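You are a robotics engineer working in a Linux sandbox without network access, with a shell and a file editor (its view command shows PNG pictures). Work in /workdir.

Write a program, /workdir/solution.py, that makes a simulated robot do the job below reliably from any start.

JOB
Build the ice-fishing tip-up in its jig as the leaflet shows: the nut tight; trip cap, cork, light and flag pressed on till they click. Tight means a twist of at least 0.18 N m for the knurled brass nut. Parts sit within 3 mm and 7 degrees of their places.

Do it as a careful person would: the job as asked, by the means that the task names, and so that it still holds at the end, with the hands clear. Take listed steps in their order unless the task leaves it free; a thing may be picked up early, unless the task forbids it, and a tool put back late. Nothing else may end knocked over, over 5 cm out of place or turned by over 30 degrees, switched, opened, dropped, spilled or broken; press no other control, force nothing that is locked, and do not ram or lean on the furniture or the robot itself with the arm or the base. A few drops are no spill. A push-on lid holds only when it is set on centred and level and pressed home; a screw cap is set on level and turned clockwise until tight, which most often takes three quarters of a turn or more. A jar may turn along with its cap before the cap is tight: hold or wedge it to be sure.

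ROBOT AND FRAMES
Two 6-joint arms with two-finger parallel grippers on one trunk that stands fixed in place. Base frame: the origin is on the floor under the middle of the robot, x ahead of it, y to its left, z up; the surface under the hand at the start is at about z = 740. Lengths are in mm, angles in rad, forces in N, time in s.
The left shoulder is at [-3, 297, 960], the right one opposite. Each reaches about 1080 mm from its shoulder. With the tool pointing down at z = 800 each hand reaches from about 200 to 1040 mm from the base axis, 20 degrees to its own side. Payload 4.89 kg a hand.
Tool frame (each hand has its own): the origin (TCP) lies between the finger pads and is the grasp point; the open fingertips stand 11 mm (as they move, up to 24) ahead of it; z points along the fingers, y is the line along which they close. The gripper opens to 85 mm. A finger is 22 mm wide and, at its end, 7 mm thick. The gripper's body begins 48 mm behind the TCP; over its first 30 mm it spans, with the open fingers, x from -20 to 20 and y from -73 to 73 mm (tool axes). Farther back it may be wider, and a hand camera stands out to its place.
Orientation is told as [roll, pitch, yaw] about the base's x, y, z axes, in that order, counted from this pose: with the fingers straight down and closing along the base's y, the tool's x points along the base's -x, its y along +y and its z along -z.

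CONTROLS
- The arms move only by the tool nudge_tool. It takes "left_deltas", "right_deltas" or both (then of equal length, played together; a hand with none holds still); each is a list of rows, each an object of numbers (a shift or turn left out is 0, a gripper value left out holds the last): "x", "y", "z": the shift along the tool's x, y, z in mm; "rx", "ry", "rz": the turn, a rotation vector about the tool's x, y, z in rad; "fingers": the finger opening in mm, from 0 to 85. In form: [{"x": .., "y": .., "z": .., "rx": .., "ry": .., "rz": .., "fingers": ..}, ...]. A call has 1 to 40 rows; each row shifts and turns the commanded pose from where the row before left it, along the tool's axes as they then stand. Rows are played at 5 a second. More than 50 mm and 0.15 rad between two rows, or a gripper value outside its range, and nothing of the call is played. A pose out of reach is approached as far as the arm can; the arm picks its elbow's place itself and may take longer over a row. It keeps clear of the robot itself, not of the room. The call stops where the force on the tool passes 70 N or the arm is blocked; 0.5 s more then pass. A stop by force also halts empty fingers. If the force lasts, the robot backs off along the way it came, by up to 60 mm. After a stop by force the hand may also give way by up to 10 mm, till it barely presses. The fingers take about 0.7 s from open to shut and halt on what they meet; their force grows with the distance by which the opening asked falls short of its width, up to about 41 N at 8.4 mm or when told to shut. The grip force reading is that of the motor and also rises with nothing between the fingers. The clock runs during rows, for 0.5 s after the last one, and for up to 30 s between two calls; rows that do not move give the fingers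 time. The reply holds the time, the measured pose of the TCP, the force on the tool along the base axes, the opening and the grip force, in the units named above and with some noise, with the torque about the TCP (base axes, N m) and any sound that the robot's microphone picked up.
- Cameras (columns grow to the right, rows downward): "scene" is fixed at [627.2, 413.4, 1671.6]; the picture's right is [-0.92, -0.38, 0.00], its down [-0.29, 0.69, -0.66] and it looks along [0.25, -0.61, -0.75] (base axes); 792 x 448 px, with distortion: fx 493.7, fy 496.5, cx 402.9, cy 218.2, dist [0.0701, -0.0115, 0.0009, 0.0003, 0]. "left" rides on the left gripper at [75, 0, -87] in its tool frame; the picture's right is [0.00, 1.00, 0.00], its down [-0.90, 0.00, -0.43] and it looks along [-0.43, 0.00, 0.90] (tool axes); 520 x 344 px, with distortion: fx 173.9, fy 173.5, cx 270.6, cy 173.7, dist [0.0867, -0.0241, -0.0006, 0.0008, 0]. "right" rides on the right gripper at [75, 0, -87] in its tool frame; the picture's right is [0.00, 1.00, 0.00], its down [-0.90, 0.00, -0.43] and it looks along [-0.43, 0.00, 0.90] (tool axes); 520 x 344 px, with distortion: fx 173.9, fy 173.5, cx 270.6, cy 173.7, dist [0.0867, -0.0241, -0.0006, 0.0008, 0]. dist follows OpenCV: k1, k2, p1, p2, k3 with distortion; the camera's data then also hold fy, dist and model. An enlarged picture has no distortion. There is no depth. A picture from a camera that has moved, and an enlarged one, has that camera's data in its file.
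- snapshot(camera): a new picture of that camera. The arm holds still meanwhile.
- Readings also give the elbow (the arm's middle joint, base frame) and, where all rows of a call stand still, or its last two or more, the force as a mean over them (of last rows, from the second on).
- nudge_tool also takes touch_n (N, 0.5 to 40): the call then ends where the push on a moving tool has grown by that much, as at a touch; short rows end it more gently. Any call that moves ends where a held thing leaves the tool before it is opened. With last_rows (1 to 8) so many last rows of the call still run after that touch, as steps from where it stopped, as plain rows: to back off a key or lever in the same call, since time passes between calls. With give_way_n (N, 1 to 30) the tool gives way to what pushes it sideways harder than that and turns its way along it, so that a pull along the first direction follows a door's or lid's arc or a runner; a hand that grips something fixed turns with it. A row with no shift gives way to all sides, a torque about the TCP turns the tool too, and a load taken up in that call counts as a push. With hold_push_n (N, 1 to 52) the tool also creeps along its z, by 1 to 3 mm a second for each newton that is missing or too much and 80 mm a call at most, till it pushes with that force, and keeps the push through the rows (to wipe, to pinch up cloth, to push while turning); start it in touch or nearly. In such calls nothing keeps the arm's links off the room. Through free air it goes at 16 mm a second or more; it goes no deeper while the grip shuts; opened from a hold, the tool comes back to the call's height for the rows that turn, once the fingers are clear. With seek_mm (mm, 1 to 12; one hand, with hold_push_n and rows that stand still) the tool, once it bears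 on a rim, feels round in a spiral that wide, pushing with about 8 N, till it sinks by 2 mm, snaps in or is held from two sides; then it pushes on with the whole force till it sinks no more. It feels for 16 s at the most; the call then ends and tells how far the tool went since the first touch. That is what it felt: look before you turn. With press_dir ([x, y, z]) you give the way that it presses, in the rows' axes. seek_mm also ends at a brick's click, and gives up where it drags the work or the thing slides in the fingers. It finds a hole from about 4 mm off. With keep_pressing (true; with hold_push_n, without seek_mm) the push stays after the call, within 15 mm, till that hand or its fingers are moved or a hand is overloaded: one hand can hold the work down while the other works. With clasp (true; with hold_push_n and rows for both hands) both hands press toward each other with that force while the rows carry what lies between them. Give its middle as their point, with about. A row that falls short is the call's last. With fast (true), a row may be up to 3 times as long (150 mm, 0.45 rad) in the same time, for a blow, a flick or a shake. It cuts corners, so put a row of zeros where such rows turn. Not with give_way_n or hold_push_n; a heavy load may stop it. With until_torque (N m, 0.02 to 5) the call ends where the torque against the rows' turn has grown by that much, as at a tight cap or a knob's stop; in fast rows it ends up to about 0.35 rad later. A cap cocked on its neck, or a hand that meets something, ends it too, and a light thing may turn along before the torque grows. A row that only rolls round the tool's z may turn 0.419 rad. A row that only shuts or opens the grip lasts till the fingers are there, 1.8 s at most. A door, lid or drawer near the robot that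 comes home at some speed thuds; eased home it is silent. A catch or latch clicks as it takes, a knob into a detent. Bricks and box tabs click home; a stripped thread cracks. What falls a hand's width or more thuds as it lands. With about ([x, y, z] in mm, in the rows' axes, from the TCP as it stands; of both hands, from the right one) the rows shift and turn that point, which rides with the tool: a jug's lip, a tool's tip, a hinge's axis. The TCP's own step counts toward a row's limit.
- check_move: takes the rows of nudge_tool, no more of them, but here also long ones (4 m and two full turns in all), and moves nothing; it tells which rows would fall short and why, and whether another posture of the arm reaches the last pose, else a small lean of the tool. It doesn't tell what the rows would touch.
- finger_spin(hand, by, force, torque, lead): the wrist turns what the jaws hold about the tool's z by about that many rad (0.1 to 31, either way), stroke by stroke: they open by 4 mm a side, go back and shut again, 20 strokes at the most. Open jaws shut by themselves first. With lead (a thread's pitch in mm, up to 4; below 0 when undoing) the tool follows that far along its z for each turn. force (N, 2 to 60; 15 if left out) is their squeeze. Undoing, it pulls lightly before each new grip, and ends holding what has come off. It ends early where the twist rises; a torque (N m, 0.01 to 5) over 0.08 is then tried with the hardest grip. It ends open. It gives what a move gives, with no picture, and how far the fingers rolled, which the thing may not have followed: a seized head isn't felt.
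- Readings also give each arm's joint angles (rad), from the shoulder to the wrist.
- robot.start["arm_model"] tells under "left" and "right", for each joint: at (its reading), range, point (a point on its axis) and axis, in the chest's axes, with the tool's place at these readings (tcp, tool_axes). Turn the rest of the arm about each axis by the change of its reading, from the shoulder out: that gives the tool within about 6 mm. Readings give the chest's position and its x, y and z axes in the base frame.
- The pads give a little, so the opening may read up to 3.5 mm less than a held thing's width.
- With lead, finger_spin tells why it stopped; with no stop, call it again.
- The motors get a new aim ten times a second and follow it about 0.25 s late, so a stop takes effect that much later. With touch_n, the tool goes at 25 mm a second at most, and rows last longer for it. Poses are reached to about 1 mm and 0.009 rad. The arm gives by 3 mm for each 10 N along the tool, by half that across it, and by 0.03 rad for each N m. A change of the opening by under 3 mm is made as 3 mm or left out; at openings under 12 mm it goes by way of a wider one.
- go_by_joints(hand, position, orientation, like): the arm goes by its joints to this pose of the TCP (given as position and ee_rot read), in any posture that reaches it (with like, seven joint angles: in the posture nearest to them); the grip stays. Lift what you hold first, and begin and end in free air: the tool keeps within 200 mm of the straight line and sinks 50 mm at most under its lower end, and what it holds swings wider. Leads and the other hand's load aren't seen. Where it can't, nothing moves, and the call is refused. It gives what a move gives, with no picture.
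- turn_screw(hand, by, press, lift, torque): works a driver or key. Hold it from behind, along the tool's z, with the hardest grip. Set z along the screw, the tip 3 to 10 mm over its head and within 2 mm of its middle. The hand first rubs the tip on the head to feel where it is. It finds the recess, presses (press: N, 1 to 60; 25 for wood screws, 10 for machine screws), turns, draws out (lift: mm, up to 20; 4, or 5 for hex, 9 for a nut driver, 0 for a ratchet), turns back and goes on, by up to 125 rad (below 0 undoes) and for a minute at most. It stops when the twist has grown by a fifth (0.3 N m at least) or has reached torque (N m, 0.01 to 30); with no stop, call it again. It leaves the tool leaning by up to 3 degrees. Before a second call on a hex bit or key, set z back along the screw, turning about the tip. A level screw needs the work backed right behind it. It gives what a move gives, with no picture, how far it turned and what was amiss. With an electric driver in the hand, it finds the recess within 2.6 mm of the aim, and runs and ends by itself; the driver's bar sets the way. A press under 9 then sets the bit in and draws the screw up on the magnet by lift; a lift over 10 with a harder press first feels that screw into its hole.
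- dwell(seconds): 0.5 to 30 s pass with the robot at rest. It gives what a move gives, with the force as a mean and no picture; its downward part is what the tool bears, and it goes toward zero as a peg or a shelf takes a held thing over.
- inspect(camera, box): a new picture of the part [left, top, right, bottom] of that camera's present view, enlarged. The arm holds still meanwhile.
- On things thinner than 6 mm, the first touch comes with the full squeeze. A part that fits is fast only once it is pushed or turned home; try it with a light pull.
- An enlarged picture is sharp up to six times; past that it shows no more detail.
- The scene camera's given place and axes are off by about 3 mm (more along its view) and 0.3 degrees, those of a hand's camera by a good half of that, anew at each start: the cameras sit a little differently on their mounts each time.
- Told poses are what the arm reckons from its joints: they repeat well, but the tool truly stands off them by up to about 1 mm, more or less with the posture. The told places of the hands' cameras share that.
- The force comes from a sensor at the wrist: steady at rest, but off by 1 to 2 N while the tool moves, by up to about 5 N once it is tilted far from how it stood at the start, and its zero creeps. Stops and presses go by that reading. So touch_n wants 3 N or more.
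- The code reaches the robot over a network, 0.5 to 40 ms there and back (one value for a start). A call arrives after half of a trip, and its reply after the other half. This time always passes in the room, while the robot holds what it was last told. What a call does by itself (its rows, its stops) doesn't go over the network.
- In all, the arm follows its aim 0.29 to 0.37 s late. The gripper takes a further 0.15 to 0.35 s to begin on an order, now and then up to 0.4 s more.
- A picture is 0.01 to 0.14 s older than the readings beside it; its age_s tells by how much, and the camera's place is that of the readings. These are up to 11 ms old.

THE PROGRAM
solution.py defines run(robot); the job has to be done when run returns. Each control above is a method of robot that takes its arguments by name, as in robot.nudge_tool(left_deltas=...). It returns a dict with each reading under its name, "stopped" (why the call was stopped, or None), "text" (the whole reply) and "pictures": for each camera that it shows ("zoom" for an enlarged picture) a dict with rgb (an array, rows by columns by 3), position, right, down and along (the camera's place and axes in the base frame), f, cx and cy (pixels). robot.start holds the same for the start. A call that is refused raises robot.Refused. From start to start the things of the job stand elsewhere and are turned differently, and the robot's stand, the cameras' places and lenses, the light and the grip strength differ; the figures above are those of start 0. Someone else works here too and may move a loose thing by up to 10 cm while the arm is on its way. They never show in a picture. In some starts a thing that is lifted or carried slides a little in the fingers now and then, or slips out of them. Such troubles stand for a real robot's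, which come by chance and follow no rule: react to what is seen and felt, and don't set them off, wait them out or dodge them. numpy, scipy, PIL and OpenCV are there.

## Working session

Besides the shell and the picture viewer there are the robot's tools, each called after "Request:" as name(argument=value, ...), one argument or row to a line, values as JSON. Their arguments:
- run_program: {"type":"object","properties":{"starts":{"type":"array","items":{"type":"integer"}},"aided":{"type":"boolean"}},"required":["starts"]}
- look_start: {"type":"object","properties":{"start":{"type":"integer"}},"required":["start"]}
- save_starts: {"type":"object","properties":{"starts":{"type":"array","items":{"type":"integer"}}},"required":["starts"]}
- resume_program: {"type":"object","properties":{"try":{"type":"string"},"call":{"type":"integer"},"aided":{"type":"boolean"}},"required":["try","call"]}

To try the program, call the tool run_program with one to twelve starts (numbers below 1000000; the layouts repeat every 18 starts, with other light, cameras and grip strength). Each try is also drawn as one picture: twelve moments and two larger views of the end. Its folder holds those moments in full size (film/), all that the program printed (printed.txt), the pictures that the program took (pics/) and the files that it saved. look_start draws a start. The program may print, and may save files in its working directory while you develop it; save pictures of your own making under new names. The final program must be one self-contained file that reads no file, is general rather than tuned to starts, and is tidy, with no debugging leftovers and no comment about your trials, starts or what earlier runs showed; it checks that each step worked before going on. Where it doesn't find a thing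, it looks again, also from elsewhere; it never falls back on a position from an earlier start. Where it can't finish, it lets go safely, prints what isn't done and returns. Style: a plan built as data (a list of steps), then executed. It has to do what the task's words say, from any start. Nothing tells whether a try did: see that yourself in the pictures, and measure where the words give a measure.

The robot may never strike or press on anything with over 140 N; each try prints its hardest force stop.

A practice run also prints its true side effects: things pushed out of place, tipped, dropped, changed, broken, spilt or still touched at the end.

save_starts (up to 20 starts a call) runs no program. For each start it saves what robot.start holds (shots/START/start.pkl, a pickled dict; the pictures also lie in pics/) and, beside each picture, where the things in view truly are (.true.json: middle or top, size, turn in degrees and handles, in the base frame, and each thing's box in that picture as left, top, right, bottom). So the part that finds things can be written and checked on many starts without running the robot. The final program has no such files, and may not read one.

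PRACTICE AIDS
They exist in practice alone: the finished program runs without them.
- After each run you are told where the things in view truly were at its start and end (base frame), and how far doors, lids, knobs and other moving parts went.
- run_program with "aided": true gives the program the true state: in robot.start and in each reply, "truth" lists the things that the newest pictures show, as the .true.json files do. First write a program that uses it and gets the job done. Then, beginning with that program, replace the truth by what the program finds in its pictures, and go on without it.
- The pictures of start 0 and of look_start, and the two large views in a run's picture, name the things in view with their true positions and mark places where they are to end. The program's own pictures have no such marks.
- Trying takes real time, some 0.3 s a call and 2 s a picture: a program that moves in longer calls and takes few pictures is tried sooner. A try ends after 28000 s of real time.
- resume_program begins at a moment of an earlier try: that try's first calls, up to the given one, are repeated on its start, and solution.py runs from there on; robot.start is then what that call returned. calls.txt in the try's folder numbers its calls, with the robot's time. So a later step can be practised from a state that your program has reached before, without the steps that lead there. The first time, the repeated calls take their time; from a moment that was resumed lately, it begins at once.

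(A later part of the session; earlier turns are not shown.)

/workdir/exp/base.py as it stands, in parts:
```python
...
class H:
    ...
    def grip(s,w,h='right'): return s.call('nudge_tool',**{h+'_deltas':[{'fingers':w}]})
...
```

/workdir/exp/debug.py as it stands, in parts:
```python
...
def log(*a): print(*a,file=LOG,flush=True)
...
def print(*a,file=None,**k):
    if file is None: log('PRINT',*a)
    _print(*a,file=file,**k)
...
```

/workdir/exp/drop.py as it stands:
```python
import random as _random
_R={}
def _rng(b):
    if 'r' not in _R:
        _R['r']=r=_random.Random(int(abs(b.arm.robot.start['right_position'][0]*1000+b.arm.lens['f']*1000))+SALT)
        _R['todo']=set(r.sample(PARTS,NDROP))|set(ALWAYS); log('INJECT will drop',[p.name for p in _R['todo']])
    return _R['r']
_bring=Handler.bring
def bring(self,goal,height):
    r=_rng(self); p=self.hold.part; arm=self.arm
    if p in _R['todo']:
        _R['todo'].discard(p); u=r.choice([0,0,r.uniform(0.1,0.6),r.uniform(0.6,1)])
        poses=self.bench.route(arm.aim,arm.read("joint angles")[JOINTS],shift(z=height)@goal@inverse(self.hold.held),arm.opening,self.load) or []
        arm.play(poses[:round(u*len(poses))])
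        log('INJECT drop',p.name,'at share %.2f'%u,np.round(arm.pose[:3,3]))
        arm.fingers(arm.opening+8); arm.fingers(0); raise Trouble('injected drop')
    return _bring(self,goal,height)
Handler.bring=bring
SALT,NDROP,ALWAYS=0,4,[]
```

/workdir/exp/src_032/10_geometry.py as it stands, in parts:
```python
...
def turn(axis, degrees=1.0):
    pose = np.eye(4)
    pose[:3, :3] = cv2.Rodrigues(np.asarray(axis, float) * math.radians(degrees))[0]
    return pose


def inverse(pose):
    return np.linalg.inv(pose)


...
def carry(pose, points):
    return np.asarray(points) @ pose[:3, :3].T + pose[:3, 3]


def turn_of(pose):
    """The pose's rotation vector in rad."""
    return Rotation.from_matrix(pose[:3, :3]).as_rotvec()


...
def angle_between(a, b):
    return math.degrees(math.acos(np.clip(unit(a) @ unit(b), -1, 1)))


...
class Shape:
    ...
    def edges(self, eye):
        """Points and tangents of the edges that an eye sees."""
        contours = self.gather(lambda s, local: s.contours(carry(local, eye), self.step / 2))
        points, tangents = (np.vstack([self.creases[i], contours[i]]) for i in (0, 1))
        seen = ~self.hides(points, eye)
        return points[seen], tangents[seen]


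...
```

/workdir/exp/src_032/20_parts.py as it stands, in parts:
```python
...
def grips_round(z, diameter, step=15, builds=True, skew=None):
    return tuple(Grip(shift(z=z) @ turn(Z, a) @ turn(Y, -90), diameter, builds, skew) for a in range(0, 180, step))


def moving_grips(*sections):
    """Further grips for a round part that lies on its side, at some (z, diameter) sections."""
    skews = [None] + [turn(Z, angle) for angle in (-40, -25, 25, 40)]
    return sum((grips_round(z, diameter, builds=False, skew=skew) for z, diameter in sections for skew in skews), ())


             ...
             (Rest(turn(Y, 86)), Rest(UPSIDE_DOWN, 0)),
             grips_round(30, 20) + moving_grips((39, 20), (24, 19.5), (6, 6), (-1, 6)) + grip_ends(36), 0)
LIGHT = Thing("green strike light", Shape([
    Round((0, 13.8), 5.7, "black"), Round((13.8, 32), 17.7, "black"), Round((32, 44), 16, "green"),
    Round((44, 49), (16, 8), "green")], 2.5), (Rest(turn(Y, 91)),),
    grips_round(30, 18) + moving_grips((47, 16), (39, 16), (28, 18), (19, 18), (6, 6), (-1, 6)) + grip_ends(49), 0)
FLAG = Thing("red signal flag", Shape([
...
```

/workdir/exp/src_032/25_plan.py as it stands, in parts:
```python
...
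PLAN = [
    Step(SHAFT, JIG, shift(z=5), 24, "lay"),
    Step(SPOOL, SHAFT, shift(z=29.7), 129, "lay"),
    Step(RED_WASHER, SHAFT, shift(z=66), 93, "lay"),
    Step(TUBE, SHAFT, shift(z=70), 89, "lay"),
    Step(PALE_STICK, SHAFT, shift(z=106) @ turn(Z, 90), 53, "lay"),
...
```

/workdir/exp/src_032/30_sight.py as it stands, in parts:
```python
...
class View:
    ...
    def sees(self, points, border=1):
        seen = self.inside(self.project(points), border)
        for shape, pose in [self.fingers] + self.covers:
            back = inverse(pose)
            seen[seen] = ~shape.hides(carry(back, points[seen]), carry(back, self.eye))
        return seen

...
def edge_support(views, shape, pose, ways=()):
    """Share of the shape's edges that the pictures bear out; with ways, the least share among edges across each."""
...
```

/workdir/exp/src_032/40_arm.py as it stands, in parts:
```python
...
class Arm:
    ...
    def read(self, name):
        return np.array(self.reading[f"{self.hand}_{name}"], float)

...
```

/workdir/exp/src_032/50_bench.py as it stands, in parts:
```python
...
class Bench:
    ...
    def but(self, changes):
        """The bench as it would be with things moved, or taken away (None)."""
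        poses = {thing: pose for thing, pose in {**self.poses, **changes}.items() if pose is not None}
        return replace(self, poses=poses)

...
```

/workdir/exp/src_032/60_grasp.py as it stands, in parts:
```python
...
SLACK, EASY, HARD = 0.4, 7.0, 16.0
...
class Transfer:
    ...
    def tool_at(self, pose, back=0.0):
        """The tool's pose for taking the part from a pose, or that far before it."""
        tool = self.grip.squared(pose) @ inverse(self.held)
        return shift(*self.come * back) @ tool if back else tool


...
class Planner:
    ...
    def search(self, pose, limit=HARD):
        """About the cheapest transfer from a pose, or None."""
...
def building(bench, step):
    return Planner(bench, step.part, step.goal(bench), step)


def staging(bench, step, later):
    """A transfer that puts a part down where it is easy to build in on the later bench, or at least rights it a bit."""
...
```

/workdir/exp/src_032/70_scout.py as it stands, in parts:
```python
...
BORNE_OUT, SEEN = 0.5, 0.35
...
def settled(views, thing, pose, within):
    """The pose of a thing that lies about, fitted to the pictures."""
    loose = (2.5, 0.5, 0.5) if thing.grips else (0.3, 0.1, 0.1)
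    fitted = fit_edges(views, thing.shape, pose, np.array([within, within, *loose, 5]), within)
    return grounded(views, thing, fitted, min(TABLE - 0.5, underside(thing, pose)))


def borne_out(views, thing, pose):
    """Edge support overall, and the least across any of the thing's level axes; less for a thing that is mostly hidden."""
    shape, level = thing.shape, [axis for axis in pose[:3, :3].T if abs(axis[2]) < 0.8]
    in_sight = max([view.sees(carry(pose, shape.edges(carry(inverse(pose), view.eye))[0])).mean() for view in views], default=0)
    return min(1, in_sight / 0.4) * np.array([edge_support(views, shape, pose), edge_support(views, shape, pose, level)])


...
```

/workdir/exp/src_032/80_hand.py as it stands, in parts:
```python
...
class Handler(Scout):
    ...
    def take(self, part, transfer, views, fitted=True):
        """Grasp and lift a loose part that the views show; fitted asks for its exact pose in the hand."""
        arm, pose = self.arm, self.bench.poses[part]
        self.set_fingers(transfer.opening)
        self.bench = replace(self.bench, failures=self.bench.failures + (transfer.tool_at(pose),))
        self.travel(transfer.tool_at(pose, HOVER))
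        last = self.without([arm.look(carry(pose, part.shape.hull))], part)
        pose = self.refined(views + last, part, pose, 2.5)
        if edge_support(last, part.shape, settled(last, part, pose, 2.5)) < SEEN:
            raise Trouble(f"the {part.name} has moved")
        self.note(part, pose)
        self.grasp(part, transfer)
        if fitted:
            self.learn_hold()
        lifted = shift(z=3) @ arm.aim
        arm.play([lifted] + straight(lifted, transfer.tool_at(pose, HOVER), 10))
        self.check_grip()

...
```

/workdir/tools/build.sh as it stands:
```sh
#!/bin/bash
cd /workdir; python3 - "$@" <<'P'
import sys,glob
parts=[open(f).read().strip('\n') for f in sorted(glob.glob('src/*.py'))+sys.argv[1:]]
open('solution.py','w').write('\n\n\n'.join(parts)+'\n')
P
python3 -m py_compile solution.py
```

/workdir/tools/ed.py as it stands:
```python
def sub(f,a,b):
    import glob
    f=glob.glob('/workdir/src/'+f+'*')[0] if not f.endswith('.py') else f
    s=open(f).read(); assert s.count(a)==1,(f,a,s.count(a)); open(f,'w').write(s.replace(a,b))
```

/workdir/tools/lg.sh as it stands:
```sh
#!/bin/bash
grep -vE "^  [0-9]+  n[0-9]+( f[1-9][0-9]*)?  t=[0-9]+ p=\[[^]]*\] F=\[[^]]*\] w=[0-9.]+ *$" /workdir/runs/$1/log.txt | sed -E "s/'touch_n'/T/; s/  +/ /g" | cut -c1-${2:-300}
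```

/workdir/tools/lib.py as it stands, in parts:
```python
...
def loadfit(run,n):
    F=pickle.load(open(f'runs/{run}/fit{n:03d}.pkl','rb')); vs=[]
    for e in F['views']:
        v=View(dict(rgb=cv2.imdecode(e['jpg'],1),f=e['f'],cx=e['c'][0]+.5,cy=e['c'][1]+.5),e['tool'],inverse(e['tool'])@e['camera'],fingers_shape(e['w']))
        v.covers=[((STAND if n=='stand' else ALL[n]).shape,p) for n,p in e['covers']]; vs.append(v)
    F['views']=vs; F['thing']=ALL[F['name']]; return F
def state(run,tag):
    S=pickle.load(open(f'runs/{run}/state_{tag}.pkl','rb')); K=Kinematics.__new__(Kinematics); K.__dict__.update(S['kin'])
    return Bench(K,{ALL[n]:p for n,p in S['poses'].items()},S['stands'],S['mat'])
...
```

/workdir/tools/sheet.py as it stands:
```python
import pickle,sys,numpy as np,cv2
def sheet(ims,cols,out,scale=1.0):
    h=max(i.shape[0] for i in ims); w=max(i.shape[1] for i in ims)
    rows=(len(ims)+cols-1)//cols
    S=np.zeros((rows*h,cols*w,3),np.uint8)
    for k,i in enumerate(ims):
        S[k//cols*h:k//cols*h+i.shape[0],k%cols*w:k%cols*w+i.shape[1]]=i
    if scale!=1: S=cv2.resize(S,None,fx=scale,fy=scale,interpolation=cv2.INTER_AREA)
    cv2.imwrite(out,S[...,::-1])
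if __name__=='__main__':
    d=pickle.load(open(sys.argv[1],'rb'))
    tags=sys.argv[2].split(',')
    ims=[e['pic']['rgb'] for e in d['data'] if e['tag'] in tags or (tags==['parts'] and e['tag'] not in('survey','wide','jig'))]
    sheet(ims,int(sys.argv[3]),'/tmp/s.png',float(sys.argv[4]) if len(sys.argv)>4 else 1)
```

```bash
cd /workdir; bash tools/lg.sh 032_start220 190 | sed -n '/STEP 10/,/STEP 11/p' | grep -vE "^ lower|locate" | head -48; echo; bash tools/lg.sh 032_start223 190 | grep -B6 -A1 "wasn't grasped"
```

```text
STEP 10 green strike light call 343
FIT 54 hole stick moved [-0.4 -0.2 -0. ] [ 0. -0. -0.1] edge 0.88/0.85 at [ 889.5 -285.5 850.8] 
FIT 55 confirm light moved [ 0.2 0.2 -0.7] [ 0. 0. -0.1] edge 0.76/0.60 at [ 791.4 -366.9 748.7] n1 score 0.65 up [-1. -0. -0.]
> take green strike light cost 5.1 w16 tilt 45/45 slide 0.0 goal [ 787.6 -361.7 749.3] [1384s]
FIT 56 hover light moved [ 0. 0. -0.] [0. 0. 0.] edge 0.00/0.00 at [ 791.4 -366.9 748.6] 
PRINT Setback: the green strike light has moved.
FIT 57 hole stick moved [ 0.2 -0.1 -0.1] [-0. 0.1 -0.2] edge 0.76/0.65 at [ 889.6 -285.6 850.7] 
FIT 58 confirm light moved [-0.3 -0. 0.2] [0. 0. 0.1] edge 0.80/0.65 at [ 791.1 -366.9 748.8] n1 score 0.70 up [-1. -0. -0.]
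> take green strike light cost 6.2 w16 skew tilt 45/45 slide 0.0 goal [ 787.6 -361.7 749.3] [1445s]
FIT 59 hover light moved [ 0. 0. -0.] [0. 0. 0.] edge 0.45/0.17 at [ 791.1 -366.9 748.8] 
 373 n12 {T: 7.0} t=1041 p=[782.6, -312.7, 765.2] F=[-0.8, -0.7, 0.2] w=46.0 
 375 n1 f0 t=1044 p=[781.5, -311.8, 766.8] F=[-2.4, 1.0, 3.6] w=0.0 
PRINT Setback: the green strike light wasn't grasped.
FIT 60 hole stick moved [ 0.5 -0.1 -0.1] [0. 0. 0.3] edge 0.93/0.86 at [ 890.2 -285.7 850.7] 
FIT 61 confirm light moved [0.9 0.8 0.2] [-0. -0. 0.2] edge 0.01/0.01 at [ 792.1 -366.1 748.9] n1 score 0.00 up [-1. -0. -0.]
> search [1487s]
FIT 62 confirm light moved [ 0.8 0.2 -1.1] [0.1 0.1 1. ] edge 0.82/0.76 at [ 844.5 -353.9 748.7] n2 score 0.82 up [-1. 0. -0.]
> take green strike light cost 2.6 w49 tilt 38/8 slide 0.0 goal [ 787.6 -361.7 749.3] [1498s]
FIT 63 hover light moved [-0. 0.1 -0. ] [ 0.1 0. -0. ] edge 0.84/0.57 at [ 844.5 -353.8 748.6] 
 402 n12 {T: 7.0} t=1104 p=[825.7, -335.8, 763.3] F=[0.2, -0.4, 1.4] w=64.9 
 404 n1 f0 t=1106 p=[825.9, -336.0, 764.7] F=[0.2, -0.3, 1.0] w=48.8 
> set_down [1508s]
 408 n6 {T: 5.0} t=1121 p=[779.4, -385.2, 775.9] F=[0.6, 0.6, 0.3] w=48.8 
 409 n16 {T: 3.5} t=1123 p=[779.0, -384.8, 770.1] F=[1.0, 0.8, 0.6] w=48.8 stopped in row 9: TOUCH
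 411 n5 {T: 10.0} t=1127 p=[778.6, -384.5, 830.1] F=[1.1, 0.6, -0.5] w=58.9 
FIT 64 confirm light moved [-0. 0.3 -0. ] [ 0.1 -0. 0.8] edge 0.76/0.61 at [ 787.3 -361.3 749.3] n1 score 0.67 up [-0.9 0.5 -0. ]
> take green strike light cost 3.8 w18 tilt 60/31 slide 0.0 goal [ 995.2 -284.6 856.7] [1527s]
FIT 65 hover light moved [ 0.3 0.1 -0.3] [-0.1 0. -0.4] edge 0.79/0.61 at [ 787.7 -361.3 749. ] 
 420 n11 {T: 7.0} t=1142 p=[776.4, -405.1, 763.9] F=[2.7, 0.8, 1.5] w=34.0 
 421 n1 f0 t=1143 p=[776.4, -405.1, 763.9] F=[2.7, 1.0, 1.6] w=17.7 
FIT 66 learn light moved [ 0.2 -0.2 0.1] [-0. -0. 0.] edge 0.73/0.61 at [ 787.6 -361. 749.1] misread [ 0.5 -0. -0.5] None
> enter [1535s]
FIT 67 slide light moved [0. 0. 0.] [0. 0. 0.] edge 0.68/0.62 at [ 994.8 -284.1 882.9] shift 0.1
 428 n15 {T: 5.0} t=1159 p=[979.8, -283.9, 908.0] F=[0.6, -0.7, 3.4] w=17.7 
 429 n22 {T: 14.0} t=1163 p=[980.6, -284.8, 901.1] F=[0.1, -0.5, 4.1] w=17.7 heard: snap stopped in row 18: TOUCH
 431 n5 {T: 10.0} t=1167 p=[979.8, -283.8, 960.5] F=[-0.1, -0.5, 0.1] w=28.3 
FIT 68 seat light moved [ 0.5 -0.8 -0.3] [ 0.4 -0.1 0. ] edge 0.80/0.64 at [ 995.7 -285.2 856.4] askew False fastened True
STEP 11 red signal flag call 436

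> locate green strike light [1408s]
FIT 59 confirm light moved [-1.2 0.3 1. ] [-0. 0. -0.3] edge 0.79/0.65 at [1085. -459.2 749.7] n1 score 0.69 up [-1. 0. -0.]
> take green strike light cost 4.2 w16 skew tilt 38/38 slide 0.0 goal [ 821.3 -474.4 749.3] [1416s]
FIT 60 hover light moved [ 0. -0. 0.] [-0. 0. 0.] edge 0.79/0.63 at [1085. -459.2 749.7] 
 370 n11 {T: 7.0} t=982 p=[1065.0, -508.7, 766.9] F=[0.6, 1.2, -0.2] w=46.0 
 373 n1 f0 t=986 p=[1064.6, -510.0, 769.7] F=[-1.3, 0.2, 4.6] w=0.0 
PRINT Setback: the green strike light wasn't grasped.
FIT 61 hole stick moved [ 0. 0.2 -0. ] [-0. -0. -0.] edge 0.77/0.67 at [ 796.5 -172.6 851. ] 
--
> search [1445s]
FIT 63 confirm light moved [-0.5 0.1 0.2] [-0. 0. -0.4] edge 0.82/0.71 at [1114.1 -466.1 750. ] n2 score 0.82 up [-1. 0. -0.]
> take green strike light cost 4.2 w16 skew tilt 38/38 slide 0.0 goal [ 827.7 -478.4 749.3] [1453s]
FIT 64 hover light moved [-0. -0.1 0. ] [-0.1 0.1 -0. ] edge 0.78/0.64 at [1114.1 -466.2 750. ] 
 398 n11 {T: 7.0} t=1032 p=[1081.9, -509.0, 767.3] F=[0.0, 1.5, -0.9] w=46.0 
 401 n1 f0 t=1035 p=[1080.7, -509.5, 769.4] F=[-1.2, 0.3, 2.4] w=0.0 
PRINT Setback: the green strike light wasn't grasped.
FIT 65 hole stick moved [-0.2 0.1 0. ] [-0. -0. -0.1] edge 0.78/0.78 at [ 796.3 -172.6 851. ] 
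```

```bash
cd /workdir; cat > tools/takes.py <<'E'
import glob,re,collections,sys
c=collections.defaultdict(collections.Counter)
for f in sorted(glob.glob('/workdir/runs/0[2-9][0-9]_start*/log.txt')):
    if f.split('/')[3][:3]<sys.argv[1]: continue
    cur=None
    for l in open(f):
        if m:=re.match(r'> take (.*) cost \S+ (w\d+(?: skew)?) tilt',l): cur=(' '.join(m[1].split()[::2]),m[2]); c[cur]['n']+=1
        elif l.startswith(('STEP','> locate')): cur=None
        elif cur and l.startswith('PRINT Setback'): c[cur][' '.join(l.split()[-2:])+' '+f.split('/')[3].replace('_start','/')]+=1; cur=None
for k in sorted(c): print(k,' '.join(f'{a}:{b}' for a,b in c[k].items() if 'injected' not in a))
E
python tools/takes.py 022; grep -n "slipped out on the way" -B8 runs/032_start220/log.txt | cut -c1-220
```

```text
('black cap', 'w16') n:45
('black cap', 'w18') n:1
('black cap', 'w68') n:6
('black tube', 'w18') n:48
('green light', 'w16') n:11 has moved. 032/220:1
('green light', 'w16 skew') n:4 wasn't grasped. 032/220:1 wasn't grasped. 032/223:2
('green light', 'w18') n:50 the arm. 031/201:1
('green light', 'w18 skew') n:1
('green light', 'w49') n:4
('green light', 'w6') n:8
('hook', 'w20') n:90 trip cap. 026/0:8
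('hook', 'w20 skew') n:1
('hook', 'w36') n:4
('hook', 'w6') n:1
('knurled nut', 'w28') n:59 slipped out. 032/212:1
('line', 'w24') n:1
('line', 'w58') n:56 has moved. 022/1:1 has moved. 025/106:1 slipped out. 025/108:1 slipped out. 031/200:1 slipped out. 032/215:1
('orange stick', 'w22') n:52 the fingers. 025/103:1
('orange stick', 'w22 skew') n:4
('pale stick', 'w22') n:46 has moved. 022/14:1
('pale stick', 'w22 skew') n:3
('red flag', 'w12') n:2
('red flag', 'w21') n:59 the way. 032/220:1
('red washer', 'w28') n:53 the arm. 025/100:1 wasn't grasped. 028/3:1
('spool', 'w8') n:56 slipped out. 022/5:1 the arm. 026/6:1
('steel washer', 'w22') n:48 wasn't grasped. 022/14:1
478-FIT 71 hover flag moved [ 0.1  0.2 -0.1] [ 0.5 -0.1 -0.1] edge 0.77/0.51 at [ 669.1 -607.6  750.9]  
479-  448  n11 {'touch_n': 7.0} t=1194 p=[709.7, -621.4, 766.7] F=[2.7, 1.8, 0.5] w=37.3 
480-  449  n1  t=1195 p=[708.9, -622.5, 766.7] F=[2.8, 1.9, 0.2] w=37.3 
481-  450  n1 f0  t=1196 p=[708.9, -622.5, 766.8] F=[2.6, 1.9, 0.0] w=20.7 
482-FIT 72 learn flag moved [ 0.1 -0.1  0.1] [ 0.1 -0.1 -0.1] edge 0.85/0.67 at [ 668.8 -608.1  750.9]  misread [ 0.8 -0.  -0.7] None
483-  452  n7  t=1198 p=[708.6, -622.1, 827.0] F=[2.5, 1.7, -1.1] w=20.7 
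484-> enter  [1589s]
485-  453  n22  t=1203 p=[787.5, -305.9, 963.8] F=[3.0, 1.3, 0.0] w=0.0 heard: thud stopped in row 20: the held thing left the tool; the commanded pose is now the measured one
486:PRINT Setback: the part has slipped out on the way.
```

View /workdir/runs/032_start220/fit056.jpg

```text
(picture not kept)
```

```bash
cd /workdir; for r in 025_start108 031_start200 032_start215 032_start212; do grep -B9 -A0 "Setback: the .* has slipped out" runs/$r/log.txt | grep -vE "FIT .* (confirm|hover)" | cut -c1-190 | tail -7; echo; done; grep -h "take line spool" runs/03[12]_start*/log.txt | awk '{print $7,$9,$11}' | sort | uniq -c | sort -rn | head -20
```

```text
  73  n1 f74  t=168 p=[959.0, -325.9, 914.6] F=[0.3, -0.4, -0.7] w=74.4 
  74  n4  t=169 p=[979.8, -274.4, 823.1] F=[-0.2, -0.8, -0.1] w=74.4 
  76  n11 {'touch_n': 7.0} t=173 p=[979.9, -274.9, 762.6] F=[-0.1, -0.2, 0.4] w=74.4 
  77  n1 f0  t=175 p=[979.9, -274.9, 762.7] F=[-0.2, -0.4, 0.2] w=58.0 
FIT 8 learn spool moved [ 0.3 -0.1 -0. ] [-0.1 -0.   0.2] edge 0.92/0.89 at [ 981.9 -267.5  739.4]  misread [ 0.3 -0.  -0.4] None
  79  n7  t=177 p=[979.6, -274.9, 818.1] F=[-0.2, -0.5, -0.3] w=46.4 stopped in row 7: the held thing left the tool; the commanded pose is now the measured one
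PRINT Setback: the line spool has slipped out.

  92  n1 f74  t=214 p=[656.8, -561.5, 858.0] F=[0.2, -0.8, 0.0] w=74.4 
  93  n8  t=216 p=[668.5, -564.2, 825.9] F=[-0.6, -0.6, 0.0] w=74.4 
  95  n11 {'touch_n': 7.0} t=220 p=[669.2, -565.2, 764.9] F=[-0.2, -0.4, 0.4] w=74.4 
  96  n1 f0  t=222 p=[669.3, -565.3, 765.0] F=[-0.3, -0.8, 0.1] w=57.6 
FIT 10 learn spool moved [-0.3 -0.3 -0.1] [0. 0. 0.] edge 0.93/0.88 at [ 667.  -564.2  741. ]  misread [-0.3 -0.   0.3] None
  98  n7  t=224 p=[668.3, -565.8, 816.0] F=[-0.4, -0.6, -0.1] w=10.0 stopped in row 7: the held thing left the tool; the commanded pose is now the measured one
PRINT Setback: the line spool has slipped out.

  95  n1 f74  t=233 p=[913.9, -720.6, 840.0] F=[0.7, 1.8, 1.3] w=74.4 
  96  n11  t=236 p=[952.8, -753.3, 824.3] F=[1.0, 1.2, 0.8] w=74.4 
  98  n11 {'touch_n': 7.0} t=239 p=[953.3, -753.5, 763.5] F=[1.2, 1.3, 2.7] w=74.0 
  99  n1 f0  t=242 p=[953.2, -753.6, 763.6] F=[0.9, 0.9, 2.7] w=57.1 
FIT 10 learn spool moved [ 0.  -0.2  0. ] [-0.   0.2  0. ] edge 0.88/0.88 at [ 960.2 -757.8  739.8]  misread [ 0. -0.  0.] None
  101  n7  t=244 p=[953.6, -753.7, 823.8] F=[0.3, 0.3, 1.2] w=30.0 stopped in row 7: the held thing left the tool; the commanded pose is now the measured one
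PRINT Setback: the line spool has slipped out.

> take knurled brass nut cost 0.2 w28 tilt 15/15 slide 0.0 goal [ 789.9 -592.2  740. ] [1024s]
  259  n1 f44  t=599 p=[956.8, -644.3, 833.6] F=[-1.2, -2.0, -1.7] w=43.9 
  260  n11  t=602 p=[965.4, -665.4, 826.5] F=[0.3, 0.8, -0.8] w=43.9 
  262  n11 {'touch_n': 7.0} t=606 p=[965.2, -665.3, 765.9] F=[-0.1, 0.4, -0.4] w=43.9 
  263  n1 f0  t=607 p=[965.2, -665.4, 765.9] F=[-0.3, 0.0, 0.0] w=27.9 
  264  n7  t=609 p=[965.6, -665.6, 824.3] F=[-0.1, 0.2, -0.6] w=0.0 stopped in row 7: the held thing left the tool; the commanded pose is now the measured one
PRINT Setback: the knurled brass nut has slipped out.

     18 w58 30/30 4.0
      4 w58 38/37 0.0
      3 w58 38/38 0.0
      1 w58 45/45 0.0
```

```bash
cd /workdir; cat > /tmp/e.py <<'E'
exec(open('tools/ed.py').read())
sub('20','''def moving_grips(*sections):
    """Further grips for a round part that lies on its side, at some (z, diameter) sections."""
    skews = [None] + [turn(Z, angle) for angle in (-40, -25, 25, 40)]
    return sum((grips_round(z, diameter, builds=False, skew=skew) for z, diameter in sections for skew in skews), ())
''','''def moving_grips(waist, *sections):
    """Further grips for a round part that lies on its side, at some (z, diameter) sections.

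    Only its waist may be met askew; near an end the pads would squeeze it out.
    """
    return (sum((grips_round(*section, builds=False) for section in (waist, *sections)), ())
            + sum((grips_round(*waist, builds=False, skew=turn(Z, angle)) for angle in (-40, -25, -12, 12, 25, 40)), ()))
''')
sub('20','moving_grips((39, 20), (24, 19.5), (6, 6)','moving_grips((25, 19.5), (39, 20), (6, 6)')
sub('20','moving_grips((47, 16), (39, 16), (28, 18), (19, 18)','moving_grips((28, 18), (47, 16), (39, 16), (19, 18)')
sub('70','''def borne_out(views, thing, pose):''','''def in_sight(views, shape, pose):
    """The largest share of a shape's edges that nothing hides in one of the views."""
    return max([view.sees(carry(pose, shape.edges(carry(inverse(pose), view.eye))[0])).mean() for view in views], default=0)


def borne_out(views, thing, pose):''')
sub('70','''    in_sight = max([view.sees(carry(pose, shape.edges(carry(inverse(pose), view.eye))[0])).mean() for view in views], default=0)
    return min(1, in_sight / 0.4) * np.array([edge_support(views, shape, pose), edge_support(views, shape, pose, level)])''','''    supports = np.array([edge_support(views, shape, pose), edge_support(views, shape, pose, level)])
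    return min(1, in_sight(views, shape, pose) / 0.4) * supports''')
sub('80','''        if edge_support(last, part.shape, settled(last, part, pose, 2.5)) < SEEN:''','''        if in_sight(last, part.shape, pose) > 0.15 and edge_support(last, part.shape, settled(last, part, pose, 2.5)) < SEEN:''')
E
python /tmp/e.py; cat > /tmp/d2.py <<'E'
exec(open('tools/lib.py').read())
for run,n in (('032_start223',59),('032_start223',63),('031_start205',None),('032_start220',55)):
    B=state(run,'build10'); 
    if n: B=B.but({LIGHT:loadfit(run,n)['out']})
    st=PLAN[10]; t=time.time(); tr=building(B,st).search(B.poses[LIGHT],EASY) or staging(B,st,B)
    print(run,B.poses[LIGHT][:3,2:].T, tr and (round(tr.cost,1),tr.grip.width,tr.grip.frame[2,3],tr.grip.skew is not None and np.degrees(turn_of(tr.grip.skew)),angle_between(tr.tool_at(B.poses[LIGHT])[:3,2],-Z)),time.time()-t)
E
python /tmp/d2.py; cat tools/tp.sh; timeout 500 bash tools/tp.sh 2>&1 | tail -25 | cut -c1-220
```

```text
032_start223 [[  -0.29   -0.96   -0.01]
 [1084.98 -459.17  749.65]] (np.float64(4.9), 18, np.float64(28.0), array([  0.,   0., -40.]), 37.502929179764884) 1.4474706649780273
032_start223 [[  -0.53   -0.85   -0.02]
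 [1114.07 -466.11  749.98]] (np.float64(7.6), 18, np.float64(28.0), array([  0.,   0., -40.]), 45.00402054916342) 1.375455617904663
031_start205 [[  -0.28   -0.96   -0.01]
 [1086.58 -458.18  748.72]] (np.float64(5.1), 18, np.float64(28.0), array([  0.,   0., -40.]), 37.50333911728911) 1.3366875648498535
032_start220 [[  -0.05    1.     -0.01]
 [ 791.38 -366.93  748.66]] (np.float64(5.1), 16, np.float64(47.0), False, 45.00000036249848) 5.334851980209351
export OMP_NUM_THREADS=1 OPENBLAS_NUM_THREADS=1; (python tools/tplan.py 0 1 2 3 4 5 6 7 8 > /tmp/a.txt & python tools/tplan.py 9 10 11 12 13 14 15 16 17 > /tmp/b.txt; wait); cat /tmp/a.txt /tmp/b.txt | sed -E 's/ s0//g'
0 19s nut 0.4 t15/15 w28 (0s) | ligh 0.6 t0/1 w18 (1s)
1 30s EARLY spoo 1.6 t15/15 w24 | EARLY ligh 1.7 t15/15 w6 | cap 2.2 t0/0 w68 (5s)
2 25s EARLY cork 1.4 t23/22 w20 | stic 3.2 t0/0 w22 (1s)
3 24s ligh 1.2 t0/1 w6 (2s)
4 38s nut 0.2 t15/15 w28 (0s) | cap 2.1 t0/0 w68 (5s) | ligh 5.1 t45/47 w16 (9s)
5 21s nut 0.1 t15/15 w28 (0s) | ligh 1.2 t1/1 w49 (2s)
6 23s EARLY stic 1.1 t23/23 w22 | EARLY cork 1.5 t15/11 w20 | nut 0.3 t23/23 w28 (0s) | ligh 0.6 t0/1 w18 (1s)
7 42s EARLY spoo 0.6 t0/0 w58 | EARLY stic 0.4 t0/0 w22 | nut 0.2 t23/22 w28 (0s) | cap 3.0 t23/23 w68 (4s) | ligh 5.3 t45/44 w18 (1s) | flag 0.9 t2/5 w21 (2s)
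8 21s EARLY cap 0.5 t15/15 w16 | flag 0.9 t15/15 w21 (1s)
9 18s cork 1.4 t30/29 w20 (1s)
10 27s EARLY cork 3.5 t15/2 w20 | ligh 0.6 t0/1 w18 (1s) | flag 1.1 t15/15 w21 (1s)
11 24s EARLY flag 1.9 t9/12 w21 | stic 2.1 t30/30 w22 (1s)
12 45s EARLY ligh 4.4 t45/45 w6 | cork 2.3 t3/4 w36 (4s) | flag 3.0 t9/15 w21 (1s)
13 25s EARLY flag 1.1 t23/20 w21 | ligh 0.9 t15/15 w16 (1s)
14 33s EARLY cork 3.9 t17/5 w20 | EARLY flag 1.0 t1/10 w21 | stic 4.1 t23/23 w22 (2s) | nut 0.1 t15/15 w28 (0s) | ligh 1.7 t0/1 w16 (2s)
15 26s EARLY spoo 1.0 t15/15 w58 | nut 0.9 t23/23 w28 (1s) | ligh 1.0 t8/7 w16 (1s) | flag 3.5 t8/8 w21 (3s)
16 24s EARLY stic 0.5 t0/0 w22 | EARLY flag 1.7 t23/25 w21 | cork 0.7 t8/6 w20 (1s) | ligh 0.6 t8/8 w18 (1s)
17 22s nut 0.1 t15/15 w28 (0s) | cork 2.9 t38/8 w36 (6s) | ligh 0.5 t8/5 w18 (1s)
```

```bash
cd /workdir; cp -r src exp/src_033; sed -i 's/^SALT,NDROP,ALWAYS=.*/SALT,NDROP,ALWAYS=1,4,[]/' exp/drop.py; bash tools/build.sh exp/debug.py exp/drop.py
```

```text
(no output)
```

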